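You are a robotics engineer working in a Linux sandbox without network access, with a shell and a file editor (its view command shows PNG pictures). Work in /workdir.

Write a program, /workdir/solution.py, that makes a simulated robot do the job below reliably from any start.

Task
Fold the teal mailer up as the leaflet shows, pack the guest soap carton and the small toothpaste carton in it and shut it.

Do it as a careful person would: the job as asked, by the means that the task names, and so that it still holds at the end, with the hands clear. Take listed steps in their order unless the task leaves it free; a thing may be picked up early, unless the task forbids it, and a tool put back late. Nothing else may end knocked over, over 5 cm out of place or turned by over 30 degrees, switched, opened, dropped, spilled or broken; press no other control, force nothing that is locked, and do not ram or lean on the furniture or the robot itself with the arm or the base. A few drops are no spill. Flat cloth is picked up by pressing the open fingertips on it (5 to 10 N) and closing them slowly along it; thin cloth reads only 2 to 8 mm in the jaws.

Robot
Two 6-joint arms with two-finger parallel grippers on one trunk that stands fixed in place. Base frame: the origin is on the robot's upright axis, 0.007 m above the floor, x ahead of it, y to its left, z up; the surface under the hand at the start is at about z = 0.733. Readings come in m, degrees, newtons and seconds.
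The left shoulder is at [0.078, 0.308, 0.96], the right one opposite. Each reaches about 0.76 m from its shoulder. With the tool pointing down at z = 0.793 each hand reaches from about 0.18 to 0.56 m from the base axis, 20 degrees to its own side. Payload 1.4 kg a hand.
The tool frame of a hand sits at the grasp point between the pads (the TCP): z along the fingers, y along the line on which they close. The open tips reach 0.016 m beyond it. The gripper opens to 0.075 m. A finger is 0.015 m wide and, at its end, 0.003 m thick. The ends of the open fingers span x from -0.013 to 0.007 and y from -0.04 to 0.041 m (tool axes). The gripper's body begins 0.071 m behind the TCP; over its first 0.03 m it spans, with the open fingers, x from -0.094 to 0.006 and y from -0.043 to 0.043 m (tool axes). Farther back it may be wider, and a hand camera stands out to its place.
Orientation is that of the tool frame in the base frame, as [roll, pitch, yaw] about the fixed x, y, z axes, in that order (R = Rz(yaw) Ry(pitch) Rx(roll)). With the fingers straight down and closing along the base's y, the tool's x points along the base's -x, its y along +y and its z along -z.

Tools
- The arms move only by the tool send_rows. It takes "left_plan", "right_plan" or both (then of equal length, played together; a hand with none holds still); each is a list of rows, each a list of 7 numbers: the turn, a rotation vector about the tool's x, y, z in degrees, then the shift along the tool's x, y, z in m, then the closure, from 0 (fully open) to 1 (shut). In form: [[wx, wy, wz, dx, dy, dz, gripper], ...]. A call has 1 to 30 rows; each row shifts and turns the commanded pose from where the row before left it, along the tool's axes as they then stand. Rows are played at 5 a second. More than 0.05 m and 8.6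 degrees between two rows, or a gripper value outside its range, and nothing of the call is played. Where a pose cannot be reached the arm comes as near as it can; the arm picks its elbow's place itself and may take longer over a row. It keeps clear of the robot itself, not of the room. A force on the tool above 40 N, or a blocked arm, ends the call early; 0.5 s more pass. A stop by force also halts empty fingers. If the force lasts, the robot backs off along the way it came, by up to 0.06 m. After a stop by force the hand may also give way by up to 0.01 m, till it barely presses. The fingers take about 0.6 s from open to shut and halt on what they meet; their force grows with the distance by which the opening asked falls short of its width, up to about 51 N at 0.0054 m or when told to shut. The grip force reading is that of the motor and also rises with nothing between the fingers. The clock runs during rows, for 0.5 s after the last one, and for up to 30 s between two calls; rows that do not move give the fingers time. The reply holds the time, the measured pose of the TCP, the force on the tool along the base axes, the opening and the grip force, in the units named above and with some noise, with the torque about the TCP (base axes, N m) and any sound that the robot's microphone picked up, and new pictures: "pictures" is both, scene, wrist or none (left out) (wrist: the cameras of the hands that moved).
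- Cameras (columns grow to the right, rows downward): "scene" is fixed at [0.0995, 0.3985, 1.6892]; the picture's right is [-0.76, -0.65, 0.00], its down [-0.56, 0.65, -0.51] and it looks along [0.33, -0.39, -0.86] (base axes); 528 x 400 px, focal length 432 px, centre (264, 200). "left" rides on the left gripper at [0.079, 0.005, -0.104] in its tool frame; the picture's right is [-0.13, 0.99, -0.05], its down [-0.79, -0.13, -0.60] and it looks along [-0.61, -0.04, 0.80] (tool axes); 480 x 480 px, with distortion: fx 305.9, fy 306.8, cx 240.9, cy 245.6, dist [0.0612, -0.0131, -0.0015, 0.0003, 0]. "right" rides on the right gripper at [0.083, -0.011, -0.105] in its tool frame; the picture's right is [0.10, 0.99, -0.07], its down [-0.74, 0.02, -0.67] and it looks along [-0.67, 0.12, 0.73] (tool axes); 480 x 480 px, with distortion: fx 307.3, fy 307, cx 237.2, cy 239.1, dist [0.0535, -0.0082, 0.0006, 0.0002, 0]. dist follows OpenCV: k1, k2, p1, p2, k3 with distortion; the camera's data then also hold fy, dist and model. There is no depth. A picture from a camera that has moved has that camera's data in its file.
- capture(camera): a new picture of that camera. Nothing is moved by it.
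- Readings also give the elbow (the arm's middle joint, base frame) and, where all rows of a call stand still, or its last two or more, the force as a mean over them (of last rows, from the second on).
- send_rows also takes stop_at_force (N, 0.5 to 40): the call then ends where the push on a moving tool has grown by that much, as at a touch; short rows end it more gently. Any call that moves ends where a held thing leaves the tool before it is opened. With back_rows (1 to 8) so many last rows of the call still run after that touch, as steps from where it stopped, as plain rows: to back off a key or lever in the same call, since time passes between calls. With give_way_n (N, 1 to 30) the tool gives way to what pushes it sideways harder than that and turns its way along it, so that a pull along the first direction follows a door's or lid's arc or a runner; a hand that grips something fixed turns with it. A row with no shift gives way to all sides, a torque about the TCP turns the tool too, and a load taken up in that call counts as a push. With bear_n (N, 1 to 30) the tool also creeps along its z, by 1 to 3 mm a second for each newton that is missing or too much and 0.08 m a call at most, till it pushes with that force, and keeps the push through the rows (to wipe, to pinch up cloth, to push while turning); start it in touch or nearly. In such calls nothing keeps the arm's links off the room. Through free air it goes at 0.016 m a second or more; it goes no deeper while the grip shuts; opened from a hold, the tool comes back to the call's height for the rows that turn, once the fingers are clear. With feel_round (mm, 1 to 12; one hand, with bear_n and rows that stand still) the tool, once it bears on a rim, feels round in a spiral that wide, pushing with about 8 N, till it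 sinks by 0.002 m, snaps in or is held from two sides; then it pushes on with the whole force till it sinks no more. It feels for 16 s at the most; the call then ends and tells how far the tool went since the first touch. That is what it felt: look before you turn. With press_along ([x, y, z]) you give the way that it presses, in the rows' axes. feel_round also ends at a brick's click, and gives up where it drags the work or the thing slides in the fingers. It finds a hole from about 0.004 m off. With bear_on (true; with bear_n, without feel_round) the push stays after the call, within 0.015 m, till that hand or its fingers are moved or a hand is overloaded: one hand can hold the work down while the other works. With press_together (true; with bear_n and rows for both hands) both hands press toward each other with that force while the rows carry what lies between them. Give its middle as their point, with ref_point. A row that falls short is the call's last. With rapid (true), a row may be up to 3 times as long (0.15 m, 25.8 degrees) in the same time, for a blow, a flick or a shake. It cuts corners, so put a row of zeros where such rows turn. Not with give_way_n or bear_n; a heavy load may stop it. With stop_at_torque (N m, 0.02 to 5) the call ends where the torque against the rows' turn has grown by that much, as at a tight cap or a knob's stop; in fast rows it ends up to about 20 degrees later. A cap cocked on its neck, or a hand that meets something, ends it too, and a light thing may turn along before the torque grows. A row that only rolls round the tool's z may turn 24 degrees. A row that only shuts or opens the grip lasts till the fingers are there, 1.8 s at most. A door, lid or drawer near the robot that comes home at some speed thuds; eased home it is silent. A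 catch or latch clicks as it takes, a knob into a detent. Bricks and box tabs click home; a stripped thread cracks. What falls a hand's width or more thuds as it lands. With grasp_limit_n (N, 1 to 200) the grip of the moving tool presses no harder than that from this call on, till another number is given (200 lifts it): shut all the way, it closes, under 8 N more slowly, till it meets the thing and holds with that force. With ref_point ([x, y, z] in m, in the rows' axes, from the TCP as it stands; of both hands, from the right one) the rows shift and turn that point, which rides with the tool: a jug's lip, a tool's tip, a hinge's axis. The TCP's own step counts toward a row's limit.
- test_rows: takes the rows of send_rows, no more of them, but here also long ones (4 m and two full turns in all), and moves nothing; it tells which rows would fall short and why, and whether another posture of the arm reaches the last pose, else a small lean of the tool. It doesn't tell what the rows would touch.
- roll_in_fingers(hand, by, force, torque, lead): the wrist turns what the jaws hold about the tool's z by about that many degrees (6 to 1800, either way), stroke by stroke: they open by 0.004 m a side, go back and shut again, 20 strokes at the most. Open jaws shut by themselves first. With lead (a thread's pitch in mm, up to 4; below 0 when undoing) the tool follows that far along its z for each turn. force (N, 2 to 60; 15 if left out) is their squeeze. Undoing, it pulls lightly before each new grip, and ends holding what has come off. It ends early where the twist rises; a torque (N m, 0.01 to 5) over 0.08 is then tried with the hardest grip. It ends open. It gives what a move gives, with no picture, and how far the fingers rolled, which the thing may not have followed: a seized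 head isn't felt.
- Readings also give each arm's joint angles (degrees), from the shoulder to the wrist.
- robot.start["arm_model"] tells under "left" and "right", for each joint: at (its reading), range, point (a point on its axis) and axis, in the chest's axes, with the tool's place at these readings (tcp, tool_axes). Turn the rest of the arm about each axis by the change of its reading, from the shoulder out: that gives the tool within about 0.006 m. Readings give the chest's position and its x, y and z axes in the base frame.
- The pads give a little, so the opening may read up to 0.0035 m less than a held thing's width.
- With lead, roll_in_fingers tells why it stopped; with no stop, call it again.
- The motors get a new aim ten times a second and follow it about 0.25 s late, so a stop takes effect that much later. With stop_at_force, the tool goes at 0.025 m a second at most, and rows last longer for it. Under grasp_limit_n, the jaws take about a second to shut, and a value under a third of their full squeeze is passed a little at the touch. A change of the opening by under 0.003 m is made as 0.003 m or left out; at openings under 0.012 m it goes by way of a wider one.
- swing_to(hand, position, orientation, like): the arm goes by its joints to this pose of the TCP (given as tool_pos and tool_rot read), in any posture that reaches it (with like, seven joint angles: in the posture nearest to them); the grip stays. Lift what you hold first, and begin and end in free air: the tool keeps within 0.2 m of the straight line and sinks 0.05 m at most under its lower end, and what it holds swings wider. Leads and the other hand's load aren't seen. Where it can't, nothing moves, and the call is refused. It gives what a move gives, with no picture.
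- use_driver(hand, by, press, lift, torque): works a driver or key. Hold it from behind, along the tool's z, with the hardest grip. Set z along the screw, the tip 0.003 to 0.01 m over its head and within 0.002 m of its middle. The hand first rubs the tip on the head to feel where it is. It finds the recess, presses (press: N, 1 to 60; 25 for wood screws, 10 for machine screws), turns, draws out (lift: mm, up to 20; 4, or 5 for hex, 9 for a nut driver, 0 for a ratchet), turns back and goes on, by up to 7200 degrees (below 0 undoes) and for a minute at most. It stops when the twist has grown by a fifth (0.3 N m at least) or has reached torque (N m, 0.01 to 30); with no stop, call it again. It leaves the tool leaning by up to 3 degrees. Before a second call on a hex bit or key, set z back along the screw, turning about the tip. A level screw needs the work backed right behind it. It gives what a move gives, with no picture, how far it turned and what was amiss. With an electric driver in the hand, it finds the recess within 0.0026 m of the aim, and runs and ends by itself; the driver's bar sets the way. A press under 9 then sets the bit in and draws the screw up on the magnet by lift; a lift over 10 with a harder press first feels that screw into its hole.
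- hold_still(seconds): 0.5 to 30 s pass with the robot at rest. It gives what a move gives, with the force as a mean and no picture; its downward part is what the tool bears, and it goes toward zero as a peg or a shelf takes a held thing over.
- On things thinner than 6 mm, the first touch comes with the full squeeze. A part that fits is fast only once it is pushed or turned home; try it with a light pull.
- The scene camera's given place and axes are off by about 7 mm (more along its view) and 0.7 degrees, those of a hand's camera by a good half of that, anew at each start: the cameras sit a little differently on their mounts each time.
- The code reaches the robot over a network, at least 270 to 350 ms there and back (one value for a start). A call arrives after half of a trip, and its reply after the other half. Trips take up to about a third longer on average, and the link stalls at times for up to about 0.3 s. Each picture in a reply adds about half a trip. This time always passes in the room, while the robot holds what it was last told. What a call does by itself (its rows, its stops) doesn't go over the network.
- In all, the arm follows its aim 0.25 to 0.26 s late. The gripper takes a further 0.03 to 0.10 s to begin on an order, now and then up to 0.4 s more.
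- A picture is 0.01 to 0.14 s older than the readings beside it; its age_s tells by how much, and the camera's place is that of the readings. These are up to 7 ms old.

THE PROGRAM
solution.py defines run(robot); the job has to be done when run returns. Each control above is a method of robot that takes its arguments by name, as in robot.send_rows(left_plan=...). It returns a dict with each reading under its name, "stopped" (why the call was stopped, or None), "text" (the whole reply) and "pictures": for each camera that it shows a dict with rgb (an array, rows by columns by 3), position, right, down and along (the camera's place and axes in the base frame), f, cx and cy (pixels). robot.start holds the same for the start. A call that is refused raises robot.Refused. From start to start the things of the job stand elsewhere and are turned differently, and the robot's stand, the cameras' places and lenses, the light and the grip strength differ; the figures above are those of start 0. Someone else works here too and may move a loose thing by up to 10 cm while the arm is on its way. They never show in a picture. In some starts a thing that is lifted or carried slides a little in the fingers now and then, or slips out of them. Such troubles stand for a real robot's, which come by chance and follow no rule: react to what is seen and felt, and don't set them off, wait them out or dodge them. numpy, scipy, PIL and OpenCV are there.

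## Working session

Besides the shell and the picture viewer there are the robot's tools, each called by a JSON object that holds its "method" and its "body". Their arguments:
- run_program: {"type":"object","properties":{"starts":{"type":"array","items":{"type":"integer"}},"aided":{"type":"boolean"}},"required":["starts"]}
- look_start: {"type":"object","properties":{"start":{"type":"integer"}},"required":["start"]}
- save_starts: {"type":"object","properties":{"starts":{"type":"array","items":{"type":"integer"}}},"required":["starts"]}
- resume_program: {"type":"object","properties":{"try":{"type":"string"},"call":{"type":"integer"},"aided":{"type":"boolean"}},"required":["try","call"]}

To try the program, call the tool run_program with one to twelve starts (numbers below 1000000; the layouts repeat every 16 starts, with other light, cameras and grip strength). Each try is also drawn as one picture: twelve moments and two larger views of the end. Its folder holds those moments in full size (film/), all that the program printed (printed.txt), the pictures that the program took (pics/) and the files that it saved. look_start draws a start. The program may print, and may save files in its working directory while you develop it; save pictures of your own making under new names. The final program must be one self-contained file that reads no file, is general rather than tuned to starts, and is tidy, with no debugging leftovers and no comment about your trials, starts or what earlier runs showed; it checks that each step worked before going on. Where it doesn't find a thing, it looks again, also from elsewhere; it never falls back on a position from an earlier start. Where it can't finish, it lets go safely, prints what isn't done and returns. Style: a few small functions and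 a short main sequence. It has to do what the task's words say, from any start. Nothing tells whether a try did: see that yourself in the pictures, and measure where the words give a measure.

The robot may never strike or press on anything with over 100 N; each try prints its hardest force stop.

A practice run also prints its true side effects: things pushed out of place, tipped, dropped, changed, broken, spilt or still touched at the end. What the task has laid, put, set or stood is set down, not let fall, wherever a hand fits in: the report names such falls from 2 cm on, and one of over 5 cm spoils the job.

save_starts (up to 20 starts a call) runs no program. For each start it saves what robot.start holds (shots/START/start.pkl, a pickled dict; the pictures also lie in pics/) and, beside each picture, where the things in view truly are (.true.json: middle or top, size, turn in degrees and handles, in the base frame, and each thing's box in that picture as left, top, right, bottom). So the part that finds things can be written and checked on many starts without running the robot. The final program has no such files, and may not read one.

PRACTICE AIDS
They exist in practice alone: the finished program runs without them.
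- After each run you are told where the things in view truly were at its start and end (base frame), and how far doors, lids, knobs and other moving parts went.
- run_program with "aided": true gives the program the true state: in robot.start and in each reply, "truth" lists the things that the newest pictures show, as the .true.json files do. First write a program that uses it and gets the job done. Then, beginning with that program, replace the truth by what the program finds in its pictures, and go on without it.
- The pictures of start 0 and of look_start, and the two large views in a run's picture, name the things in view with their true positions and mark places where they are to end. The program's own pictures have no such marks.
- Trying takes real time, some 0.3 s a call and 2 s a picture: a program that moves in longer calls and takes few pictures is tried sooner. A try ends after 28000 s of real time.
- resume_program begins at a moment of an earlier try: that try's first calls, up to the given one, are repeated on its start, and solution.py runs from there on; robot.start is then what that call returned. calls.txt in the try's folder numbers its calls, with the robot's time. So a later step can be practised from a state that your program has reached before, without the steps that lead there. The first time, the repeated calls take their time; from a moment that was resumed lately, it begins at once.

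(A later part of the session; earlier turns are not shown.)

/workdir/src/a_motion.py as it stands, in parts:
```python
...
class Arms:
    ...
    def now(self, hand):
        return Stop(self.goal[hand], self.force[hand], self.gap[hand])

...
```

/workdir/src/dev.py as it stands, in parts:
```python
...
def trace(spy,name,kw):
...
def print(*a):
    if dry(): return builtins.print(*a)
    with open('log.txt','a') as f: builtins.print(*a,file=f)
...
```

{"method": "run_program", "body": {"starts": [1,2,3,6,10,11,14,15], "aided": true}}

```text
start 1: the program ran to its end; ended at 543 s after 266 calls; force stops 0; side effects: gift box front is still touched; picture: runs/075_start1/film.png
truly, at the start (base frame, m): teal mailer middle [0.503, 0.091, 0.741], turned -8.0 degrees; guest soap carton middle [0.384, 0.393, 0.75], turned 153.0 degrees; teal mailer inside top [0.504, 0.095, 0.743], turned -8.0 degrees; small toothpaste carton middle [0.527, -0.141, 0.751], turned 20.0 degrees; teal mailer left lid wing middle [0.425, 0.28, 0.741], turned to 0.0 degrees (shut 90.0, open 0.0); teal mailer tuck flap middle [0.541, 0.346, 0.741], turned to -0.0 degrees (shut 90.0, open 0.0); teal mailer left back ear middle [0.402, 0.194, 0.741], turned to 0.0 degrees (shut 90.0, open 0.0); teal mailer lid middle [0.529, 0.264, 0.741], turned to -0.0 degrees (shut 90.0, open 0.0)
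truly, at the end (base frame, m): teal mailer middle [0.423, 0.001, 0.741], turned -90.0 degrees; guest soap carton middle [0.466, 0.457, 0.75], turned 89.0 degrees; teal mailer inside top [0.427, 0.001, 0.743], turned -90.0 degrees; small toothpaste carton middle [0.448, -0.483, 0.751], turned 81.0 degrees; teal mailer right front ear middle [0.392, -0.089, 0.771], turned to 91.6 degrees (shut 90.0, open 0.0); teal mailer front wall middle [0.367, 0.001, 0.773], turned to 91.3 degrees (shut 90.0, open 0.0); teal mailer right outer wall middle [0.423, -0.124, 0.742], turned to 0.1 degrees (shut 90.0, open 0.0); teal mailer left wall top middle [0.422, 0.161, 0.742], turned to -0.0 degrees (shut 90.0, open 0.0); teal mailer left inner wall middle [0.422, 0.195, 0.742], turned to -0.0 degrees (shut 90.0, open 0.0); teal mailer right back ear middle [0.471, -0.089, 0.78], turned to 89.9 degrees (shut 90.0, open 0.0); teal mailer left outer wall middle [0.422, 0.126, 0.742], turned to 0.1 degrees (shut 90.0, open 0.0); teal mailer left front ear middle [0.392, 0.087, 0.771], turned to 97.2 degrees (shut 90.0, open 0.0); teal mailer left back ear middle [0.47, 0.089, 0.78], turned to 94.4 degrees (shut 90.0, open 0.0); teal mailer right wall top middle [0.423, -0.159, 0.742], turned to -0.0 degrees (shut 90.0, open 0.0); teal mailer back wall middle [0.494, 0.001, 0.77], turned to 62.9 degrees (shut 90.0, open 0.0); teal mailer left lid wing middle [0.533, 0.106, 0.847], turned to 0.0 degrees (shut 90.0, open 0.0)
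truly, parts that move: teal mailer left lid wing turns from 90 (shut) to 0 (open) degrees: 0 at the start, 0 to 0 on the way, 0 at the end; teal mailer tuck flap turns from 90 (shut) to 0 (open) degrees: -0 at the start, -0 to 0.9 on the way, 0.8 at the end; teal mailer left back ear turns from 90 (shut) to 0 (open) degrees: 0 at the start, -15.4 to 166.4 on the way, 94.4 at the end; teal mailer lid turns from 90 (shut) to 0 (open) degrees: -0 at the start, -3 to 0.7 on the way, -0.3 at the end; teal mailer left inner wall turns from 90 (shut) to 0 (open) degrees: 0 at the start, 0 to 0 on the way, -0 at the end; teal mailer left wall top turns from 90 (shut) to 0 (open) degrees: 0 at the start, 0 to 0 on the way, -0 at the end; teal mailer left outer wall turns from 90 (shut) to 0 (open) degrees: -0 at the start, -0 to 2 on the way, 0.1 at the end; teal mailer back wall turns from 90 (shut) to 0 (open) degrees: -0 at the start, -0 to 143.4 on the way, 62.9 at the end
EXC Trouble('the left front ear does not stay folded') [('steps', 1568), ('fold_ears', 1101)]

start 2: the program ran to its end; ended at 796 s after 392 calls; force stops 0; side effects: gift box right side is still touched; gift box right inner is still touched; gift box lid is still touched; picture: runs/075_start2/film.png
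truly, at the start (base frame, m): teal mailer middle [0.47, -0.225, 0.75], turned -137.0 degrees; guest soap carton middle [0.525, 0.029, 0.758], turned 96.0 degrees; teal mailer inside top [0.473, -0.227, 0.751], turned -137.0 degrees; small toothpaste carton middle [0.374, -0.641, 0.759], turned -125.0 degrees; teal mailer right front ear middle [0.327, -0.241, 0.75], turned to -0.0 degrees (shut 90.0, open 0.0); teal mailer right inner wall middle [0.329, -0.358, 0.75], turned to 0.0 degrees (shut 90.0, open 0.0); teal mailer right wall top middle [0.354, -0.334, 0.75], turned to 0.0 degrees (shut 90.0, open 0.0); teal mailer right outer wall middle [0.379, -0.31, 0.75], turned to -0.0 degrees (shut 90.0, open 0.0); teal mailer front wall middle [0.41, -0.161, 0.75], turned to 0.0 degrees (shut 90.0, open 0.0); teal mailer right back ear middle [0.446, -0.366, 0.75], turned to 0.0 degrees (shut 90.0, open 0.0); teal mailer back wall middle [0.531, -0.289, 0.75], turned to -0.0 degrees (shut 90.0, open 0.0); teal mailer right lid wing middle [0.514, -0.424, 0.75], turned to 0.0 degrees (shut 90.0, open 0.0); teal mailer left front ear middle [0.494, -0.083, 0.75], turned to -0.0 degrees (shut 90.0, open 0.0); teal mailer lid middle [0.59, -0.351, 0.75], turned to -0.0 degrees (shut 90.0, open 0.0); teal mailer left outer wall middle [0.561, -0.139, 0.75], turned to -0.0 degrees (shut 90.0, open 0.0); teal mailer left back ear middle [0.613, -0.209, 0.75], turned to 0.0 degrees (shut 90.0, open 0.0)
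truly, at the end (base frame, m): teal mailer middle [0.417, 0.006, 0.75], turned -91.0 degrees; guest soap carton middle [0.549, 0.289, 0.758], turned 91.0 degrees; small toothpaste carton middle [0.374, -0.641, 0.759], turned -125.0 degrees; teal mailer right inner wall middle [0.415, -0.081, 0.783], turned to 98.5 degrees (shut 90.0, open 0.0); teal mailer right outer wall middle [0.415, -0.088, 0.781], turned to 89.7 degrees (shut 90.0, open 0.0); teal mailer left front ear middle [0.387, 0.095, 0.78], turned to 92.1 degrees (shut 90.0, open 0.0); teal mailer right back ear middle [0.448, -0.085, 0.781], turned to 89.5 degrees (shut 90.0, open 0.0); teal mailer right wall top middle [0.415, -0.085, 0.813], turned to 82.0 degrees (shut 90.0, open 0.0); teal mailer left outer wall middle [0.419, 0.131, 0.75], turned to 0.8 degrees (shut 90.0, open 0.0); teal mailer right front ear middle [0.384, -0.084, 0.779], turned to 89.5 degrees (shut 90.0, open 0.0); teal mailer left back ear middle [0.451, 0.094, 0.781], turned to 91.2 degrees (shut 90.0, open 0.0); teal mailer left inner wall middle [0.419, 0.146, 0.784], turned to 36.0 degrees (shut 90.0, open 0.0); teal mailer left wall top middle [0.419, 0.162, 0.754], turned to 84.3 degrees (shut 90.0, open 0.0); teal mailer right lid wing middle [0.478, -0.101, 0.868], turned to -0.3 degrees (shut 90.0, open 0.0); teal mailer front wall middle [0.361, 0.007, 0.781], turned to 91.1 degrees (shut 90.0, open 0.0); teal mailer back wall middle [0.474, 0.005, 0.781], turned to 87.6 degrees (shut 90.0, open 0.0)
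truly, parts that move: teal mailer right front ear turns from 90 (shut) to 0 (open) degrees: -0 at the start, -28.6 to 163.8 on the way, 89.5 at the end; teal mailer right inner wall turns from 90 (shut) to 0 (open) degrees: 0 at the start, 0 to 107.7 on the way, 98.5 at the end; teal mailer right wall top turns from 90 (shut) to 0 (open) degrees: 0 at the start, 0 to 99 on the way, 82 at the end; teal mailer right outer wall turns from 90 (shut) to 0 (open) degrees: -0 at the start, -0 to 90.4 on the way, 89.7 at the end; teal mailer front wall turns from 90 (shut) to 0 (open) degrees: 0 at the start, -0.1 to 148.6 on the way, 91.1 at the end; teal mailer right back ear turns from 90 (shut) to 0 (open) degrees: 0 at the start, -13.7 to 148.3 on the way, 89.5 at the end; teal mailer back wall turns from 90 (shut) to 0 (open) degrees: -0 at the start, -0 to 142.7 on the way, 87.6 at the end; teal mailer right lid wing turns from 90 (shut) to 0 (open) degrees: 0 at the start, -0.3 to 0.1 on the way, -0.3 at the end
EXC Trouble('the tabs of the left wall do not go into their slots') [('steps', 1568), ('fold_sides', 1183), ('fold_side', 1174), ('_dev_tabs', 1564), ('seat_tabs', 1164)]

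start 3: the program ran to its end; ended at 541 s after 253 calls; force stops 0; side effects: gift box front is still touched; picture: runs/075_start3/film.png
truly, at the start (base frame, m): teal mailer middle [0.33, 0.088, 0.741], turned -35.0 degrees; guest soap carton middle [0.341, 0.377, 0.749], turned 134.0 degrees; teal mailer inside top [0.332, 0.092, 0.742], turned -35.0 degrees; small toothpaste carton middle [0.429, -0.298, 0.749], turned -176.0 degrees; teal mailer back wall middle [0.38, 0.161, 0.741], turned to -0.0 degrees (shut 90.0, open 0.0); teal mailer left back ear middle [0.285, 0.225, 0.741], turned to 0.0 degrees (shut 90.0, open 0.0); teal mailer lid middle [0.43, 0.232, 0.741], turned to -0.0 degrees (shut 90.0, open 0.0); teal mailer left lid wing middle [0.343, 0.292, 0.741], turned to 0.0 degrees (shut 90.0, open 0.0); teal mailer left outer wall middle [0.227, 0.16, 0.741], turned to -0.0 degrees (shut 90.0, open 0.0); teal mailer front wall middle [0.28, 0.017, 0.741], turned to 0.0 degrees (shut 90.0, open 0.0); teal mailer left wall top middle [0.199, 0.18, 0.741], turned to 0.0 degrees (shut 90.0, open 0.0); teal mailer right back ear middle [0.474, 0.094, 0.741], turned to 0.0 degrees (shut 90.0, open 0.0); teal mailer right front ear middle [0.375, -0.048, 0.741], turned to -0.0 degrees (shut 90.0, open 0.0); teal mailer tuck flap middle [0.477, 0.3, 0.741], turned to -0.0 degrees (shut 90.0, open 0.0); teal mailer right lid wing middle [0.516, 0.172, 0.741], turned to 0.0 degrees (shut 90.0, open 0.0); teal mailer left inner wall middle [0.171, 0.199, 0.741], turned to 0.0 degrees (shut 90.0, open 0.0)
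truly, at the end (base frame, m): teal mailer middle [0.421, -0.006, 0.741], turned -91.0 degrees; guest soap carton middle [0.408, 0.425, 0.749], turned 87.0 degrees; teal mailer inside top [0.425, -0.006, 0.742], turned -91.0 degrees; teal mailer front wall middle [0.365, -0.005, 0.772], turned to 90.7 degrees (shut 90.0, open 0.0); teal mailer left front ear middle [0.361, 0.109, 0.771], turned to -10.8 degrees (shut 90.0, open 0.0); teal mailer left outer wall middle [0.422, 0.119, 0.741], turned to 0.3 degrees (shut 90.0, open 0.0); teal mailer right inner wall middle [0.419, -0.2, 0.741], turned to -0.0 degrees (shut 90.0, open 0.0); teal mailer right wall top middle [0.419, -0.166, 0.741], turned to -0.0 degrees (shut 90.0, open 0.0); teal mailer right outer wall middle [0.42, -0.131, 0.741], turned to 0.2 degrees (shut 90.0, open 0.0); teal mailer right front ear middle [0.389, -0.093, 0.771], turned to 95.0 degrees (shut 90.0, open 0.0); teal mailer right back ear middle [0.467, -0.097, 0.779], turned to 88.1 degrees (shut 90.0, open 0.0); teal mailer left wall top middle [0.422, 0.154, 0.741], turned to -0.0 degrees (shut 90.0, open 0.0); teal mailer back wall middle [0.491, -0.007, 0.769], turned to 64.0 degrees (shut 90.0, open 0.0); teal mailer right lid wing middle [0.528, -0.112, 0.847], turned to 0.1 degrees (shut 90.0, open 0.0); teal mailer left back ear middle [0.493, 0.108, 0.767], turned to -3.8 degrees (shut 90.0, open 0.0); teal mailer left inner wall middle [0.423, 0.188, 0.741], turned to 0.0 degrees (shut 90.0, open 0.0)
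truly, parts that move: teal mailer back wall turns from 90 (shut) to 0 (open) degrees: -0 at the start, -0 to 143.5 on the way, 64 at the end; teal mailer left back ear turns from 90 (shut) to 0 (open) degrees: 0 at the start, -16.1 to 0.1 on the way, -3.8 at the end; teal mailer lid turns from 90 (shut) to 0 (open) degrees: -0 at the start, -4.3 to 0.6 on the way, -0.3 at the end; teal mailer left lid wing turns from 90 (shut) to 0 (open) degrees: 0 at the start, 0 to 0.1 on the way, 0.1 at the end; teal mailer left outer wall turns from 90 (shut) to 0 (open) degrees: -0 at the start, -0 to 2.1 on the way, 0.3 at the end; teal mailer front wall turns from 90 (shut) to 0 (open) degrees: 0 at the start, -0.1 to 146.7 on the way, 90.7 at the end; teal mailer left wall top turns from 90 (shut) to 0 (open) degrees: 0 at the start, 0 to 0 on the way, -0 at the end; teal mailer right back ear turns from 90 (shut) to 0 (open) degrees: 0 at the start, -16.1 to 155.4 on the way, 88.1 at the end
EXC Trouble('the right front ear does not stay folded') [('steps', 1568), ('fold_ears', 1101)]

start 6: the program ran to its end; ended at 480 s after 234 calls; force stops 0; side effects: gift box front is still touched; picture: runs/075_start6/film.png
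truly, at the start (base frame, m): teal mailer middle [0.465, -0.096, 0.745], turned -54.0 degrees; guest soap carton middle [0.391, 0.38, 0.753], turned -115.0 degrees; teal mailer inside top [0.468, -0.094, 0.747], turned -54.0 degrees; small toothpaste carton middle [0.417, -0.317, 0.754], turned 51.0 degrees; teal mailer left inner wall middle [0.352, 0.062, 0.745], turned to 0.0 degrees (shut 90.0, open 0.0); teal mailer left wall top middle [0.372, 0.034, 0.745], turned to 0.0 degrees (shut 90.0, open 0.0); teal mailer left outer wall middle [0.392, 0.005, 0.745], turned to -0.0 degrees (shut 90.0, open 0.0); teal mailer front wall middle [0.394, -0.147, 0.745], turned to 0.0 degrees (shut 90.0, open 0.0); teal mailer left front ear middle [0.328, -0.053, 0.745], turned to -0.0 degrees (shut 90.0, open 0.0); teal mailer left back ear middle [0.468, 0.048, 0.745], turned to 0.0 degrees (shut 90.0, open 0.0); teal mailer right front ear middle [0.462, -0.24, 0.745], turned to -0.0 degrees (shut 90.0, open 0.0); teal mailer left lid wing middle [0.546, 0.091, 0.745], turned to 0.0 degrees (shut 90.0, open 0.0); teal mailer back wall middle [0.537, -0.045, 0.745], turned to -0.0 degrees (shut 90.0, open 0.0); teal mailer right outer wall middle [0.538, -0.198, 0.745], turned to -0.0 degrees (shut 90.0, open 0.0); teal mailer right wall top middle [0.558, -0.226, 0.745], turned to 0.0 degrees (shut 90.0, open 0.0); teal mailer lid middle [0.607, 0.006, 0.745], turned to -0.0 degrees (shut 90.0, open 0.0)
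truly, at the end (base frame, m): teal mailer middle [0.417, -0.001, 0.746], turned -89.0 degrees; guest soap carton middle [0.491, 0.401, 0.753], turned 90.0 degrees; teal mailer inside top [0.421, -0.001, 0.747], turned -89.0 degrees; teal mailer front wall middle [0.361, -0.002, 0.777], turned to 90.8 degrees (shut 90.0, open 0.0); teal mailer left front ear middle [0.354, 0.113, 0.776], turned to -12.8 degrees (shut 90.0, open 0.0); teal mailer left outer wall middle [0.416, 0.124, 0.746], turned to 0.1 degrees (shut 90.0, open 0.0); teal mailer right wall top middle [0.418, -0.161, 0.746], turned to -0.0 degrees (shut 90.0, open 0.0); teal mailer right inner wall middle [0.419, -0.195, 0.746], turned to -0.0 degrees (shut 90.0, open 0.0); teal mailer right outer wall middle [0.418, -0.126, 0.746], turned to 0.1 degrees (shut 90.0, open 0.0); teal mailer right front ear middle [0.386, -0.088, 0.775], turned to 97.6 degrees (shut 90.0, open 0.0); teal mailer right back ear middle [0.465, -0.091, 0.784], turned to 88.7 degrees (shut 90.0, open 0.0); teal mailer left wall top middle [0.415, 0.159, 0.746], turned to -0.0 degrees (shut 90.0, open 0.0); teal mailer back wall middle [0.487, 0.0, 0.774], turned to 63.3 degrees (shut 90.0, open 0.0); teal mailer left back ear middle [0.486, 0.115, 0.772], turned to -0.5 degrees (shut 90.0, open 0.0); teal mailer right lid wing middle [0.528, -0.105, 0.851], turned to 0.1 degrees (shut 90.0, open 0.0); teal mailer left inner wall middle [0.415, 0.193, 0.746], turned to -0.0 degrees (shut 90.0, open 0.0)
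truly, parts that move: teal mailer left inner wall turns from 90 (shut) to 0 (open) degrees: 0 at the start, 0 to 0 on the way, -0 at the end; teal mailer left wall top turns from 90 (shut) to 0 (open) degrees: 0 at the start, 0 to 0 on the way, -0 at the end; teal mailer left outer wall turns from 90 (shut) to 0 (open) degrees: -0 at the start, -0 to 2.4 on the way, 0.1 at the end; teal mailer front wall turns from 90 (shut) to 0 (open) degrees: 0 at the start, 0 to 147.8 on the way, 90.8 at the end; teal mailer left front ear turns from 90 (shut) to 0 (open) degrees: -0 at the start, -27.4 to -0 on the way, -12.8 at the end; teal mailer left back ear turns from 90 (shut) to 0 (open) degrees: 0 at the start, -13.7 to 0.1 on the way, -0.5 at the end; teal mailer right front ear turns from 90 (shut) to 0 (open) degrees: -0 at the start, -27.4 to 164.1 on the way, 97.6 at the end; teal mailer left lid wing turns from 90 (shut) to 0 (open) degrees: 0 at the start, 0 to 0.1 on the way, 0.1 at the end
EXC Trouble('the right front ear does not stay folded') [('steps', 1568), ('fold_ears', 1101)]

start 10: the program ran to its end; ended at 777 s after 364 calls; force stops 0; side effects: gift box left back ear is still touched; gift box right dust is still touched; gift box right inner is still touched; picture: runs/075_start10/film.png
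truly, at the start (base frame, m): teal mailer middle [0.388, -0.058, 0.732], turned -64.0 degrees; guest soap carton middle [0.424, 0.211, 0.74], turned 70.0 degrees; teal mailer inside top [0.392, -0.057, 0.733], turned -64.0 degrees; small toothpaste carton middle [0.383, -0.399, 0.741], turned -125.0 degrees; teal mailer right front ear middle [0.361, -0.2, 0.732], turned to -0.0 degrees (shut 90.0, open 0.0); teal mailer right outer wall middle [0.443, -0.171, 0.732], turned to -0.0 degrees (shut 90.0, open 0.0); teal mailer right wall top middle [0.458, -0.202, 0.732], turned to 0.0 degrees (shut 90.0, open 0.0); teal mailer right inner wall middle [0.473, -0.233, 0.732], turned to 0.0 degrees (shut 90.0, open 0.0); teal mailer left front ear middle [0.26, 0.007, 0.732], turned to -0.0 degrees (shut 90.0, open 0.0); teal mailer front wall middle [0.309, -0.097, 0.732], turned to 0.0 degrees (shut 90.0, open 0.0); teal mailer left outer wall middle [0.333, 0.054, 0.732], turned to -0.0 degrees (shut 90.0, open 0.0); teal mailer left wall top middle [0.318, 0.085, 0.732], turned to 0.0 degrees (shut 90.0, open 0.0); teal mailer left inner wall middle [0.303, 0.116, 0.732], turned to 0.0 degrees (shut 90.0, open 0.0); teal mailer right back ear middle [0.516, -0.124, 0.732], turned to 0.0 degrees (shut 90.0, open 0.0); teal mailer left back ear middle [0.416, 0.083, 0.732], turned to 0.0 degrees (shut 90.0, open 0.0); teal mailer back wall middle [0.467, -0.02, 0.732], turned to -0.0 degrees (shut 90.0, open 0.0)
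truly, at the end (base frame, m): teal mailer middle [0.411, 0.029, 0.732], turned -99.0 degrees; teal mailer left back ear middle [0.456, 0.106, 0.762], turned to 104.6 degrees (shut 90.0, open 0.0); teal mailer right outer wall middle [0.396, -0.065, 0.763], turned to 87.3 degrees (shut 90.0, open 0.0); teal mailer left front ear middle [0.393, 0.122, 0.763], turned to 91.8 degrees (shut 90.0, open 0.0); teal mailer right wall top middle [0.396, -0.066, 0.798], turned to 12.5 degrees (shut 90.0, open 0.0); teal mailer left outer wall middle [0.431, 0.152, 0.732], turned to 0.7 degrees (shut 90.0, open 0.0); teal mailer right front ear middle [0.365, -0.054, 0.763], turned to 92.6 degrees (shut 90.0, open 0.0); teal mailer right inner wall middle [0.397, -0.057, 0.831], turned to 5.3 degrees (shut 90.0, open 0.0); teal mailer left wall top middle [0.436, 0.187, 0.732], turned to -0.0 degrees (shut 90.0, open 0.0); teal mailer back wall middle [0.467, 0.02, 0.763], turned to 89.6 degrees (shut 90.0, open 0.0); teal mailer left lid wing middle [0.491, 0.123, 0.85], turned to -0.0 degrees (shut 90.0, open 0.0); teal mailer front wall middle [0.354, 0.038, 0.763], turned to 88.1 degrees (shut 90.0, open 0.0); teal mailer left inner wall middle [0.442, 0.221, 0.733], turned to -0.0 degrees (shut 90.0, open 0.0); teal mailer lid middle [0.474, 0.019, 0.849], turned to -6.7 degrees (shut 90.0, open 0.0); teal mailer tuck flap middle [0.485, 0.017, 0.931], turned to -1.1 degrees (shut 90.0, open 0.0); mailer leaflet middle [0.773, -0.124, 0.863], turned -94.0 degrees
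truly, parts that move: teal mailer right front ear turns from 90 (shut) to 0 (open) degrees: -0 at the start, -25.4 to 163.2 on the way, 92.6 at the end; teal mailer right outer wall turns from 90 (shut) to 0 (open) degrees: -0 at the start, -0 to 90.6 on the way, 87.3 at the end; teal mailer right wall top turns from 90 (shut) to 0 (open) degrees: 0 at the start, 0 to 19.3 on the way, 12.5 at the end; teal mailer right inner wall turns from 90 (shut) to 0 (open) degrees: 0 at the start, 0 to 8.1 on the way, 5.3 at the end; teal mailer left front ear turns from 90 (shut) to 0 (open) degrees: -0 at the start, -25.4 to 162.4 on the way, 91.8 at the end; teal mailer front wall turns from 90 (shut) to 0 (open) degrees: 0 at the start, 0 to 147.1 on the way, 88.1 at the end; teal mailer left outer wall turns from 90 (shut) to 0 (open) degrees: -0 at the start, -0 to 6.3 on the way, 0.7 at the end; teal mailer left wall top turns from 90 (shut) to 0 (open) degrees: 0 at the start, 0 to 0 on the way, -0 at the end
EXC Trouble('the tabs of the right wall do not go into their slots') [('steps', 1568), ('fold_sides', 1183), ('fold_side', 1174), ('_dev_tabs', 1564), ('seat_tabs', 1164)]

start 11: the program ran to its end; ended at 222 s after 117 calls; force stops 0; side effects: none; picture: runs/075_start11/film.png
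truly, at the start (base frame, m): teal mailer middle [0.284, -0.149, 0.748], turned -91.0 degrees; guest soap carton middle [0.355, 0.168, 0.756], turned -138.0 degrees; teal mailer inside top [0.288, -0.149, 0.75], turned -91.0 degrees; small toothpaste carton middle [0.239, -0.553, 0.756], turned 106.0 degrees; teal mailer left wall top middle [0.288, 0.011, 0.748], turned to 0.0 degrees (shut 90.0, open 0.0); teal mailer left outer wall middle [0.287, -0.024, 0.748], turned to -0.0 degrees (shut 90.0, open 0.0); teal mailer left inner wall middle [0.288, 0.045, 0.748], turned to 0.0 degrees (shut 90.0, open 0.0); teal mailer left front ear middle [0.2, -0.032, 0.748], turned to -0.0 degrees (shut 90.0, open 0.0); teal mailer left back ear middle [0.373, -0.036, 0.748], turned to 0.0 degrees (shut 90.0, open 0.0); teal mailer right inner wall middle [0.28, -0.343, 0.748], turned to 0.0 degrees (shut 90.0, open 0.0); teal mailer right wall top middle [0.281, -0.309, 0.748], turned to 0.0 degrees (shut 90.0, open 0.0); teal mailer right outer wall middle [0.282, -0.274, 0.748], turned to -0.0 degrees (shut 90.0, open 0.0); teal mailer right back ear middle [0.369, -0.266, 0.748], turned to 0.0 degrees (shut 90.0, open 0.0); teal mailer front wall middle [0.197, -0.147, 0.748], turned to 0.0 degrees (shut 90.0, open 0.0); teal mailer back wall middle [0.372, -0.151, 0.748], turned to -0.0 degrees (shut 90.0, open 0.0); teal mailer right front ear middle [0.195, -0.262, 0.748], turned to -0.0 degrees (shut 90.0, open 0.0)
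truly, at the end (base frame, m): teal mailer middle [0.387, -0.051, 0.748], turned -5.0 degrees; teal mailer inside top [0.387, -0.047, 0.75], turned -5.0 degrees; small toothpaste carton middle [0.239, -0.553, 0.756], turned 106.0 degrees; teal mailer lid middle [0.404, 0.123, 0.748], turned to 0.0 degrees (shut 90.0, open 0.0); teal mailer front wall middle [0.379, -0.138, 0.748], turned to 0.1 degrees (shut 90.0, open 0.0); teal mailer back wall middle [0.395, 0.037, 0.748], turned to -0.0 degrees (shut 90.0, open 0.0); teal mailer tuck flap middle [0.412, 0.205, 0.748], turned to 0.0 degrees (shut 90.0, open 0.0); teal mailer right front ear middle [0.493, -0.148, 0.748], turned to 0.0 degrees (shut 90.0, open 0.0); teal mailer left lid wing middle [0.299, 0.133, 0.748], turned to 0.1 degrees (shut 90.0, open 0.0); teal mailer right lid wing middle [0.509, 0.113, 0.748], turned to 0.1 degrees (shut 90.0, open 0.0); teal mailer right outer wall middle [0.512, -0.063, 0.748], turned to 0.0 degrees (shut 90.0, open 0.0); teal mailer left front ear middle [0.264, -0.126, 0.748], turned to 0.0 degrees (shut 90.0, open 0.0); teal mailer left back ear middle [0.281, 0.046, 0.748], turned to 0.1 degrees (shut 90.0, open 0.0); teal mailer right back ear middle [0.51, 0.024, 0.748], turned to 0.1 degrees (shut 90.0, open 0.0); teal mailer right wall top middle [0.546, -0.066, 0.748], turned to 0.1 degrees (shut 90.0, open 0.0); teal mailer left outer wall middle [0.263, -0.039, 0.748], turned to 0.0 degrees (shut 90.0, open 0.0)
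truly, parts that move: teal mailer left wall top turns from 90 (shut) to 0 (open) degrees: 0 at the start, 0 to 0 on the way, 0 at the end; teal mailer left outer wall turns from 90 (shut) to 0 (open) degrees: -0 at the start, -0 to 0.1 on the way, 0 at the end; teal mailer left inner wall turns from 90 (shut) to 0 (open) degrees: 0 at the start, 0 to 0 on the way, 0 at the end; teal mailer left front ear turns from 90 (shut) to 0 (open) degrees: -0 at the start, -0 to -0 on the way, 0 at the end; teal mailer left back ear turns from 90 (shut) to 0 (open) degrees: 0 at the start, 0 to 0.1 on the way, 0.1 at the end; teal mailer right inner wall turns from 90 (shut) to 0 (open) degrees: 0 at the start, 0 to 0 on the way, 0 at the end; teal mailer right wall top turns from 90 (shut) to 0 (open) degrees: 0 at the start, 0 to 0.1 on the way, 0.1 at the end; teal mailer right outer wall turns from 90 (shut) to 0 (open) degrees: -0 at the start, -0 to -0 on the way, 0 at the end
EXC Trouble('the blank does not slide into place') [('steps', 1568), ('fold_walls', 995), ('lay_out', 954)]

start 14: the program ran to its end; ended at 715 s after 354 calls; force stops 0; side effects: gift box right side is still touched; gift box right inner is still touched; gift box left roll is still touched; gift box left inner is still touched; gift box right dust is still touched; picture: runs/075_start14/film.png
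truly, at the start (base frame, m): teal mailer middle [0.328, -0.065, 0.746], turned -102.0 degrees; guest soap carton middle [0.439, 0.204, 0.754], turned -42.0 degrees; teal mailer inside top [0.332, -0.066, 0.748], turned -102.0 degrees; small toothpaste carton middle [0.293, -0.365, 0.754], turned 135.0 degrees; teal mailer right inner wall middle [0.287, -0.255, 0.746], turned to 0.0 degrees (shut 90.0, open 0.0); teal mailer right wall top middle [0.295, -0.221, 0.746], turned to 0.0 degrees (shut 90.0, open 0.0); teal mailer right outer wall middle [0.302, -0.187, 0.746], turned to -0.0 degrees (shut 90.0, open 0.0); teal mailer right back ear middle [0.389, -0.195, 0.746], turned to 0.0 degrees (shut 90.0, open 0.0); teal mailer right front ear middle [0.219, -0.159, 0.746], turned to -0.0 degrees (shut 90.0, open 0.0); teal mailer right lid wing middle [0.477, -0.204, 0.746], turned to 0.0 degrees (shut 90.0, open 0.0); teal mailer back wall middle [0.414, -0.083, 0.746], turned to -0.0 degrees (shut 90.0, open 0.0); teal mailer front wall middle [0.242, -0.047, 0.746], turned to 0.0 degrees (shut 90.0, open 0.0); teal mailer lid middle [0.498, -0.101, 0.746], turned to -0.0 degrees (shut 90.0, open 0.0); teal mailer tuck flap middle [0.579, -0.118, 0.746], turned to -0.0 degrees (shut 90.0, open 0.0); teal mailer left back ear middle [0.436, 0.03, 0.746], turned to 0.0 degrees (shut 90.0, open 0.0); teal mailer left outer wall middle [0.354, 0.058, 0.746], turned to -0.0 degrees (shut 90.0, open 0.0)
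truly, at the end (base frame, m): teal mailer middle [0.428, -0.004, 0.746], turned -94.0 degrees; guest soap carton middle [0.41, 0.406, 0.754], turned -90.0 degrees; teal mailer right wall top middle [0.422, -0.093, 0.81], turned to 81.1 degrees (shut 90.0, open 0.0); teal mailer left inner wall middle [0.437, 0.14, 0.783], turned to 1.7 degrees (shut 90.0, open 0.0); teal mailer left wall top middle [0.438, 0.151, 0.751], turned to 104.8 degrees (shut 90.0, open 0.0); teal mailer left outer wall middle [0.436, 0.12, 0.747], turned to 1.1 degrees (shut 90.0, open 0.0); teal mailer right inner wall middle [0.422, -0.091, 0.779], turned to 99.3 degrees (shut 90.0, open 0.0); teal mailer right outer wall middle [0.421, -0.097, 0.778], turned to 90.4 degrees (shut 90.0, open 0.0); teal mailer left front ear middle [0.401, 0.091, 0.777], turned to 81.5 degrees (shut 90.0, open 0.0); teal mailer right front ear middle [0.389, -0.092, 0.777], turned to 90.0 degrees (shut 90.0, open 0.0); teal mailer right lid wing middle [0.478, -0.095, 0.868], turned to 77.4 degrees (shut 90.0, open 0.0); teal mailer left back ear middle [0.468, 0.086, 0.778], turned to 82.6 degrees (shut 90.0, open 0.0); teal mailer back wall middle [0.487, -0.008, 0.778], turned to 84.9 degrees (shut 90.0, open 0.0); teal mailer lid middle [0.505, -0.01, 0.862], turned to -11.5 degrees (shut 90.0, open 0.0); teal mailer front wall middle [0.37, -0.001, 0.777], turned to 88.0 degrees (shut 90.0, open 0.0); teal mailer left lid wing middle [0.513, 0.095, 0.862], turned to -0.8 degrees (shut 90.0, open 0.0)
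truly, parts that move: teal mailer right inner wall turns from 90 (shut) to 0 (open) degrees: 0 at the start, 0 to 102.2 on the way, 99.3 at the end; teal mailer right wall top turns from 90 (shut) to 0 (open) degrees: 0 at the start, 0 to 96.2 on the way, 81.1 at the end; teal mailer right outer wall turns from 90 (shut) to 0 (open) degrees: -0 at the start, -0 to 90.5 on the way, 90.4 at the end; teal mailer right back ear turns from 90 (shut) to 0 (open) degrees: 0 at the start, -17.7 to 148.3 on the way, 90 at the end; teal mailer right front ear turns from 90 (shut) to 0 (open) degrees: -0 at the start, -21.9 to 162.9 on the way, 90 at the end; teal mailer right lid wing turns from 90 (shut) to 0 (open) degrees: 0 at the start, 0 to 166.3 on the way, 77.4 at the end; teal mailer back wall turns from 90 (shut) to 0 (open) degrees: -0 at the start, -0 to 144.2 on the way, 84.9 at the end; teal mailer front wall turns from 90 (shut) to 0 (open) degrees: 0 at the start, 0 to 145.9 on the way, 88 at the end
EXC Trouble('the tabs of the left wall do not go into their slots') [('steps', 1568), ('fold_sides', 1183), ('fold_side', 1174), ('_dev_tabs', 1564), ('seat_tabs', 1164)]

start 15: the program ran to its end; ended at 673 s after 339 calls; force stops 0; side effects: gift box right side is still touched; gift box right inner is still touched; gift box left roll is still touched; gift box left inner is still touched; gift box lid is still touched; picture: runs/075_start15/film.png
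truly, at the start (base frame, m): teal mailer middle [0.446, -0.034, 0.746], turned -134.0 degrees; guest soap carton middle [0.571, 0.289, 0.753], turned 164.0 degrees; teal mailer inside top [0.449, -0.037, 0.747], turned -134.0 degrees; small toothpaste carton middle [0.435, -0.338, 0.754], turned 107.0 degrees; teal mailer front wall middle [0.383, 0.027, 0.746], turned to 0.0 degrees (shut 90.0, open 0.0); teal mailer left front ear middle [0.464, 0.109, 0.746], turned to -0.0 degrees (shut 90.0, open 0.0); teal mailer right front ear middle [0.304, -0.056, 0.746], turned to -0.0 degrees (shut 90.0, open 0.0); teal mailer left outer wall middle [0.533, 0.056, 0.746], turned to -0.0 degrees (shut 90.0, open 0.0); teal mailer right outer wall middle [0.359, -0.124, 0.746], turned to -0.0 degrees (shut 90.0, open 0.0); teal mailer left wall top middle [0.557, 0.081, 0.746], turned to 0.0 degrees (shut 90.0, open 0.0); teal mailer right wall top middle [0.334, -0.149, 0.746], turned to 0.0 degrees (shut 90.0, open 0.0); teal mailer left inner wall middle [0.581, 0.105, 0.746], turned to 0.0 degrees (shut 90.0, open 0.0); teal mailer back wall middle [0.509, -0.095, 0.746], turned to -0.0 degrees (shut 90.0, open 0.0); teal mailer right inner wall middle [0.311, -0.173, 0.746], turned to 0.0 degrees (shut 90.0, open 0.0); teal mailer left back ear middle [0.588, -0.012, 0.746], turned to 0.0 degrees (shut 90.0, open 0.0); teal mailer right back ear middle [0.428, -0.177, 0.746], turned to 0.0 degrees (shut 90.0, open 0.0)
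truly, at the end (base frame, m): teal mailer middle [0.425, -0.002, 0.746], turned -90.0 degrees; guest soap carton middle [0.571, 0.289, 0.753], turned 164.0 degrees; small toothpaste carton middle [0.525, -0.429, 0.754], turned -90.0 degrees; teal mailer right inner wall middle [0.425, -0.088, 0.779], turned to 97.0 degrees (shut 90.0, open 0.0); teal mailer right outer wall middle [0.425, -0.095, 0.778], turned to 90.4 degrees (shut 90.0, open 0.0); teal mailer left inner wall middle [0.426, 0.143, 0.782], turned to -10.5 degrees (shut 90.0, open 0.0); teal mailer right back ear middle [0.458, -0.092, 0.777], turned to 90.0 degrees (shut 90.0, open 0.0); teal mailer left wall top middle [0.426, 0.153, 0.75], turned to 115.5 degrees (shut 90.0, open 0.0); teal mailer right wall top middle [0.425, -0.091, 0.809], turned to 83.4 degrees (shut 90.0, open 0.0); teal mailer left outer wall middle [0.426, 0.123, 0.746], turned to 0.4 degrees (shut 90.0, open 0.0); teal mailer right front ear middle [0.394, -0.092, 0.776], turned to 89.9 degrees (shut 90.0, open 0.0); teal mailer left front ear middle [0.395, 0.087, 0.776], turned to 92.7 degrees (shut 90.0, open 0.0); teal mailer left back ear middle [0.46, 0.096, 0.777], turned to 70.5 degrees (shut 90.0, open 0.0); teal mailer right lid wing middle [0.491, -0.107, 0.864], turned to -0.9 degrees (shut 90.0, open 0.0); teal mailer back wall middle [0.484, -0.002, 0.778], turned to 87.0 degrees (shut 90.0, open 0.0); teal mailer front wall middle [0.37, -0.002, 0.777], turned to 91.2 degrees (shut 90.0, open 0.0)
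truly, parts that move: teal mailer front wall turns from 90 (shut) to 0 (open) degrees: 0 at the start, 0 to 146.5 on the way, 91.2 at the end; teal mailer left front ear turns from 90 (shut) to 0 (open) degrees: -0 at the start, -23.5 to 163.6 on the way, 92.7 at the end; teal mailer right front ear turns from 90 (shut) to 0 (open) degrees: -0 at the start, -23.5 to 162.1 on the way, 89.9 at the end; teal mailer left outer wall turns from 90 (shut) to 0 (open) degrees: -0 at the start, -0.3 to 90.4 on the way, 0.4 at the end; teal mailer right outer wall turns from 90 (shut) to 0 (open) degrees: -0 at the start, -0 to 90.4 on the way, 90.4 at the end; teal mailer left wall top turns from 90 (shut) to 0 (open) degrees: 0 at the start, 0 to 142.3 on the way, 115.5 at the end; teal mailer right wall top turns from 90 (shut) to 0 (open) degrees: 0 at the start, 0 to 99.2 on the way, 83.4 at the end; teal mailer left inner wall turns from 90 (shut) to 0 (open) degrees: 0 at the start, -33.3 to 13.7 on the way, -10.5 at the end
EXC Trouble('the tabs of the left wall do not go into their slots') [('steps', 1568), ('fold_sides', 1183), ('fold_side', 1174), ('_dev_tabs', 1564), ('seat_tabs', 1164)]
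```

```bash
cd /workdir
for s in 1 2 3 6 10 14 15; do echo "== $s"; sed -n '/ck 4/,/ck 5/p' runs/075_start$s/log.txt | grep -i -A1 choose | grep -v '^--' | cut -c1-150 | sed 's/\[ */[/g; s/  */ /g; s/\[4.*err\[[^]]*\]//' | paste - - | head -4; done
```

```text
== 1
[176] choose 4 l[-1954 -972 -235 2] r[-5337 -4695 -3687 -2387]	[178] look l44/48 r105/116  back=63/63 bearR=89/90
[192] choose 4 l[-52 -1 -1 -1] r[-895 0 0 0]	[194] look l46/51 r119/157  flap=-3/nan fearR=94/92 bearR=86/90
[217] choose 4 l[-4609 -4378 -3677 -2582] r[-2159 -1214 -451 19]	[219] look l161/173 r49/67  bearR=91/90 bearL=93/94
[233] CHOOSE 1 l[-957 0 0 0] r[0 0 0 0]	[235] look l106/130 r49/67  fearL=15/92
== 2
[205] choose 4 l[-1604 -864 -293 2] r[-3757 -3533 -2811 -1826]	[207] look l59/60 r156/165  back=65/65 bearR=83/84
[223] CHOOSE 2 l[-68 0 0 0] r[-1087 -1 0 0]	[225] look l58/59 r142/176  fearR=30/92
[236] CHOOSE 1 l[-79 -1 -1 -1] r[-1115 1 0 0]	[238] look l59/60 r134/157  fearR=15/95 bearR=81/84
[250] choose 4 l[-80 -1 -1 -1] r[-1120 0 0 0]	[252] look l60/61 r145/177  fearR=90/97
== 3
[203] choose 4 l[-1314 -591 -100 3] r[-4431 -4026 -3142 -2027]	[205] look l34/39 r157/166  back=64/64 bearR=87/88
[220] CHOOSE 1 l[0 0 0 0] r[-874 1 0 0]	[222] look l37/41 r110/125  fearR=15/89 bearR=85/88
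[234] CHOOSE 1 l[0 0 0 0] r[-1074 0 0 0]	[236] look l38/42 r106/121  fearR=15/94 bearR=84/88
[248] CHOOSE 2 l[0 0 0 0] r[-1060 -1 0 0]	[250] look l37/41 r114/145  fearR=31/95 bearR=84/88
== 6
[184] choose 4 l[-1837 -945 -261 32] r[-3530 -3289 -2646 -1766]	[186] look l49/55 r187/204  back=63/63 bearR=87/89
[202] CHOOSE 1 l[0 0 0 0] r[-756 0 0 0]	[204] look l52/56 r162/193  fearR=15/93
[216] CHOOSE 3 l[0 0 0 0] r[-892 -1 -1 0]	[218] look l53/56 r171/220  fearR=47/97
[229] CHOOSE 1 l[0 0 0 0] r[-881 0 0 0]	[231] look l53/56 r155/190  fearR=15/98
== 10
[232] choose 4 l[-888 -250 163 87] r[-4226 -3736 -2947 -1907]	[234] look l35/54 r130/165  back=72/63 lid=6/nan fearR=-13/-12 bearR=85/86 wingR=-0/51 bearL=-7/-3
[250] choose 4 l[-5 -5 -5 -5] r[-587 0 0 0]	[252] look l48/55 r113/162  back=73/63 lid=13/nan fearR=92/93 wingR=-0/51 bearL=-7/-3
[280] choose 4 l[-2992 -2769 -2360 -1599] r[-1737 -969 -334 14]	[282] look l169/186 r51/71  bearR=87/86 wingR=-0/51 bearL=90/91
[297] choose 4 l[-583 1 0 0] r[-53 -43 -43 -42]	[299] look l180/213 r51/73  fearL=88/92
== 14
[185] choose 4 l[-980 -359 70 154] r[-4276 -3932 -2989 -1820]	[187] look l28/53 r140/154  back=71/69 lid=15/nan flap=0/nan bearR=82/84 wingR=-0/67
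[203] choose 4 l[-127 -127 -127 -127] r[-1413 -1 0 0]	[205] look l26/65 r127/185  lid=11/nan flap=-2/nan fearR=89/92 wingR=-0/67
[230] choose 4 l[-3461 -3110 -2524 -1631] r[-976 -198 326 363]	[232] look l141/151 r71/89  back=64/65 bearL=84/86
[248] choose 4 l[-903 1 0 0] r[-473 -473 -473 -350]	[250] look l160/199 r70/89  fearL=90/90
== 15
[180] choose 4 l[-1044 -495 -55 5] r[-3735 -3274 -2596 -1707]	[182] look l40/55 r166/177  back=66/65 bearR=80/81 fearL=2/-10
[198] choose 4 l[-51 -51 -51 -51] r[-874 3 0 0]	[200] look l39/53 r147/177  fearR=88/92 bearR=77/81 fearL=2/-10
[225] choose 4 l[-3024 -2809 -2339 -1571] r[-1337 -558 45 244]	[227] look l160/176 r58/78  back=63/63 bearR=81/81 bearL=90/91
[242] choose 4 l[-614 1 0 0] r[-133 -132 -123 -103]	[244] look l150/199 r60/80  fearL=93/93
```

```bash
cd /workdir && for s in 2; do echo "== $s"; sed -n '/ck 5/,$p' runs/075_start$s/log.txt | cut -c1-150; grep -A27 -m1 'hold_side r' runs/075_start$s/trace.txt | cut -c1-150; done
```

```text
== 2
== ck 5 call 296
[300] look l123/150 r55/79 [419  -6 -91] err[  4 -12  -4] 
[307] look r123/143 [417  -5 -92] err[  2 -11  -4] front=93/89 back=88/88
   [325] TEXT ['heard: click, click']
[328] look r65/78 [419  -5 -92] err[  4 -14  -4] outerR=90/90 topR=81/81 innerR=99/98 fearR=90/90 bearR=90/90
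[331] look l61/73 r62/83 [420  -4 -93] err[  4 -12  -3] 
[337] look l112/134 [419  -4 -92] err[  4 -13  -3] front=90/89
   [351] TEXT ['stopped in row 4 (left hand): the held thing left the tool; the commanded pose is now the measured one']
EXC Trouble('the tabs of the left wall do not go into their slots') [('steps', 1568), ('fold_sides', 1183), ('fold_side', 1174), ('_dev_tabs', 1564), 
329 hold_side r89,-17,86 F0,-1,2 w50
332 hold_side r90,19,23 F0,0,0 w9 topR=81
333 hold_side r88,16,22 F0,1,-9 w9
334 let_go l-91,19,25 F1,-0,-0 w36
335 let_go l-87,-6,98 F-0,-1,1 w36 lid=-2
336 raise_side l-258,-4,47 F1,0,-1 w0
338 raise_side r93,18,24 F-0,1,-3 w9 Z=760 tilt=7
339 raise_side l-216,-7,2 F2,1,-2 w0
340 raise_side l-208,-9,17 F1,1,-0 w0 r88,16,21 F-0,2,-12 w9 Z=750 innerL=5 outerL=10 tilt=0 topL=5
341 fold l-197,-7,49 F1,1,0 w0 f0.7 innerL=8 outerL=22 outerR=90 topL=8
342 fold l-178,-5,75 F0,0,1 w0 f1.0 outerL=36
343 fold l-153,-4,98 F1,1,0 w0 f1.1 outerL=54
344 fold l-120,-4,112 F1,1,-0 w0 f1.0 outerL=72
345 fold l-85,-3,116 F1,1,-1 w0 f0.9 outerL=90 topL=7
346 fold_side l-68,-1,110 F2,2,-3 w0 innerL=13 topL=23
347 fold_side l-60,1,94 F-1,0,-0 w20 topL=45
348 fold_side l-61,4,80 F-2,-0,-0 w50 innerL=12 topL=64
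349 fold_side l-77,5,69 F2,2,-6 w72 bearL=87 innerL=3 outerL=64 topL=103
350 fold_side l-100,7,48 F4,-1,-2 w67 outerL=37 topL=115
351 fold_side l-99,7,31 F4,-1,-3 w54 bearL=94 fearL=94 innerL=8 outerL=11 topL=138
352 fold_side l-94,5,30 F3,-1,-2 w54 r90,17,22 F0,0,-9 w9 bearL=99 fearL=100 topL=142
353 fold_side l-93,4,20 F2,-0,-1 w39 Y=6 bearL=103 fearL=104 outerL=3 topL=157
354 fold_side l-93,5,20 F2,1,-3 w29 bearL=101 fearL=102 outerL=-0 topL=158
355 seat_tabs l-96,7,31 F2,4,-12 w12 Y=7 Z=755 bearL=90 fearL=90 innerL=9 innerR=97 outerL=-14 tilt=3 topR=83
356 seat_tabs l-90,8,22 F1,2,-9 w19 X=417 Z=750 bearL=101 fearL=101 innerR=99 outerL=-0 outerR=90 tilt=0 topR=81
357 seat_tabs l-90,7,21 F1,1,-12 w19
358 seat_tabs l-90,7,19 F0,1,-15 w20 bearL=103 fearL=103 innerL=11
359 seat_tabs l-90,5,18 F0,0,-18 w20 innerL=12 topL=157
```

```bash
cd /workdir && cat > rolls.py <<'E'
import re,sys,glob
for d in sorted(sum((glob.glob(f'runs/{a}') for a in sys.argv[1:]),[])):
    st={}; cur=None
    for l in open(d+'/trace.txt'):
        w=l.split(); st.update({k:int(v) for k,v in re.findall(r'(\w+)=(-?\d+)',l)})
        if w[1]=='fold' and w[2][0] in 'lr': last=w[2]; S=w[2][0].upper(); pre=f"{d[5:].replace('_start','/')} {S} yaw{st.get('yaw')} b{st.get('back')} f{st.get('front')} e{st.get('fear'+S)},{st.get('bear'+S)} o{st.get('outer'+S)}"; cur=[]
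        if w[1]=='fold_side' and cur is not None:
            x,y,z=map(int,w[2][1:].split(',')); g=int(w[4][1:]); cur.append(f"{abs(x)-g//2},{z}:{st.get('outer'+S,0)}/{st.get('top'+S,0)}/{st.get('inner'+S,0)}")
        if w[1] in('seat_tabs','let_go') and cur: print(pre,'|',*cur[1:7]); cur=None
E
python3 rolls.py '073_*' '074_*' '075_*'
```

```text
073/0 R yaw-87 b87 f88 e91,90 o90 | 48,96:90/40/13 36,80:90/60/13 31,64:90/78/13 34,48:90/98/12 37,35:90/98/26 52,25:90/98/44
073/0 L yaw-89 b87 f88 e92,91 o90 | 50,94:90/45/13 37,79:90/65/12 31,62:89/84/12 34,48:90/98/13 41,33:90/98/31 57,22:90/98/49
073/5 R yaw-90 b88 f86 e94,90 o90 | 49,97:90/41/13 37,80:90/62/13 33,63:87/85/13 32,51:90/86/21 40,33:88/95/36 55,24:90/98/48
073/5 L yaw-92 b88 f88 e93,90 o90 | 51,93:90/42/13 36,78:90/63/13 31,60:88/84/13 33,48:87/92/22 38,33:88/98/30 53,23:90/99/46
073/6 R yaw-90 b80 f81 e92,85 o0 | 53,93:0/0/0 44,75:0/0/0 41,59:0/0/0 42,43:0/0/0 48,29:0/0/0 63,16:0/0/0
073/9 R yaw-86 b87 f88 e94,90 o90 | 47,95:90/43/13 35,80:90/62/13 31,62:87/85/12 34,49:84/83/34 39,32:88/95/38 54,24:90/99/47
073/9 L yaw-88 b87 f88 e92,90 o90 | 49,95:90/43/13 36,79:90/62/13 31,63:87/83/12 33,46:90/98/12 41,34:90/99/27 59,23:90/99/47
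074/12 R yaw-90 b87 f86 e93,90 o90 | 51,96:90/40/13 36,80:90/61/13 33,64:87/83/12 32,51:90/88/18 41,34:88/91/39 55,25:90/99/46
074/12 L yaw-92 b87 f88 e93,91 o89 | 50,98:90/40/13 36,80:90/63/13 34,62:86/88/13 35,51:83/81/36 39,33:88/89/43 54,23:90/98/50
074/15 R yaw-85 b67 f88 e93,86 o0 | 49,91:0/0/0 42,72:0/0/0 38,56:0/0/0 40,41:0/0/0 48,25:0/0/0 64,13:0/0/0
074/2 R yaw-84 b86 f91 e92,23 o0 | 51,92:0/18/-1 44,73:0/18/-1 40,58:0/18/-1 45,46:0/18/-1 59,43:0/18/-1 71,15:0/18/-1
075/10 R yaw-93 b88 f88 e93,89 o88 | 70,87:90/5/3 64,75:90/8/3 64,69:90/12/3 66,60:90/13/8 70,49:90/19/8 75,33:90/19/4
075/14 R yaw-96 b84 f88 e92,89 o88 | 60,94:90/18/11 41,76:90/56/11 33,63:90/79/11 31,54:90/91/14 30,45:90/94/22 45,33:90/96/45
075/14 L yaw-96 b86 f88 e90,90 o90 | 52,94:90/46/13 38,79:90/64/13 48,65:70/32/0 63,55:60/47/4 88,42:44/66/9 99,43:46/67/6
075/15 R yaw-89 b87 f88 e92,90 o90 | 47,96:90/41/13 34,81:90/60/13 30,64:87/82/13 32,47:88/98/13 40,35:88/98/28 54,24:90/99/45
075/15 L yaw-92 b87 f88 e93,92 o90 | 50,94:90/46/13 35,80:90/65/13 53,65:54/54/0 70,50:40/57/2 85,42:33/68/2 92,41:33/119/-9
075/2 R yaw-89 b87 f89 e97,90 o90 | 47,96:90/43/13 34,79:90/64/13 32,61:86/87/11 34,48:84/80/38 38,33:88/88/43 54,24:90/99/48
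075/2 L yaw-91 b87 f89 e90,91 o90 | 50,94:90/45/13 36,80:90/64/12 41,69:64/103/3 67,48:37/115/3 72,31:11/138/8 67,30:11/142/8
```

```bash
cd /workdir && for s in 10 14; do echo "== $s"; grep -B3 -A3 -m1 'wingR=[1-9][0-9]' runs/075_start$s/trace.txt | cut -c1-170; done; echo == 11; sed -n '/ck 2/,$p' runs/075_start11/log.txt | cut -c1-100
```

```text
== 10
217 fold r127,50,17 F1,-0,1 w0 f1.0 back=79 bearR=19 front=94 tilt=3
218 fold r125,38,19 F0,-0,1 w0 f0.7 back=80 bearR=33
219 fold r124,29,20 F-3,0,-1 w0 f0.7 back=85 bearR=42 tilt=1 wingR=2
220 fold r114,24,22 F-2,0,-0 w0 f1.1 Y=-2 Z=735 back=92 bearR=58 outerL=1 tilt=3 wingR=61
221 fold r104,27,29 F-2,-0,-0 w0 f1.2 back=88 bearR=69 front=96 wingR=74
222 fold r94,27,34 F-1,-1,1 w0 f1.5 back=85 bearR=85 wingR=85
223 fold r90,28,37 F-2,-0,-0 w0 f1.6 back=82 bearR=92 wingR=88
== 14
170 fold r129,50,17 F2,-1,2 w0 f1.0 Z=747 back=84 bearR=17
171 fold r128,39,21 F-1,-0,1 w0 f0.6 bearR=30 front=93 tilt=2
172 fold r120,29,22 F0,-1,1 w0 f0.7 bearR=47
173 fold r113,27,29 F-2,-0,-1 w0 f0.7 Z=749 back=89 bearR=60 wingR=68
174 fold r107,25,30 F-2,-1,-0 w0 f1.1 bearR=70 wingR=76
175 fold r99,25,33 F-2,-1,0 w0 f1.5 back=85 bearR=83 wingR=83
176 fold r91,28,38 F-2,-1,0 w0 f1.9 back=81 bearR=97 lid=5 wingR=91
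== 11
== ck 2 call 54
SEARCH [295.   30.5 -94.6]
[63] look s189/198 l101/107 r133/144 [300  30 -91] err[ 6  7 -1] 
SEARCH [317.4 -31.7 -37.5]
[71] look s198/218 l179/189 r167/187 [318 -23 -38] err[ 8  7 -1] 
SEARCH [382.7 -39.6  -6.3]
[79] look s181/192 l102/121 r120/133 [388 -43  -6] err[ 8 10 -3] 
SEARCH [397.1 -40.   -2.7]
[86] look s165/178 l85/102 r115/131 [394 -41  -5] err[ 8 10 -3] 
SEARCH [396.8 -40.   -3.1]
[93] look s166/180 l83/102 r119/133 [394 -41  -5] err[ 8 10 -4] 
SEARCH [396.8 -40.   -3.1]
[100] look s167/180 l83/101 r119/134 [394 -41  -4] err[ 8 10 -4] 
SEARCH [396.8 -40.   -3.1]
[107] look s167/181 l81/100 r118/133 [395 -41  -4] err[ 8 10 -4] 
SEARCH [396.7 -40.   -3.2]
[114] look s166/180 l81/102 r118/133 [396 -41  -4] err[ 9 10 -4] 
EXC Trouble('the blank does not slide into place') [('steps', 1568), ('fold_walls', 995), ('lay_out'
```

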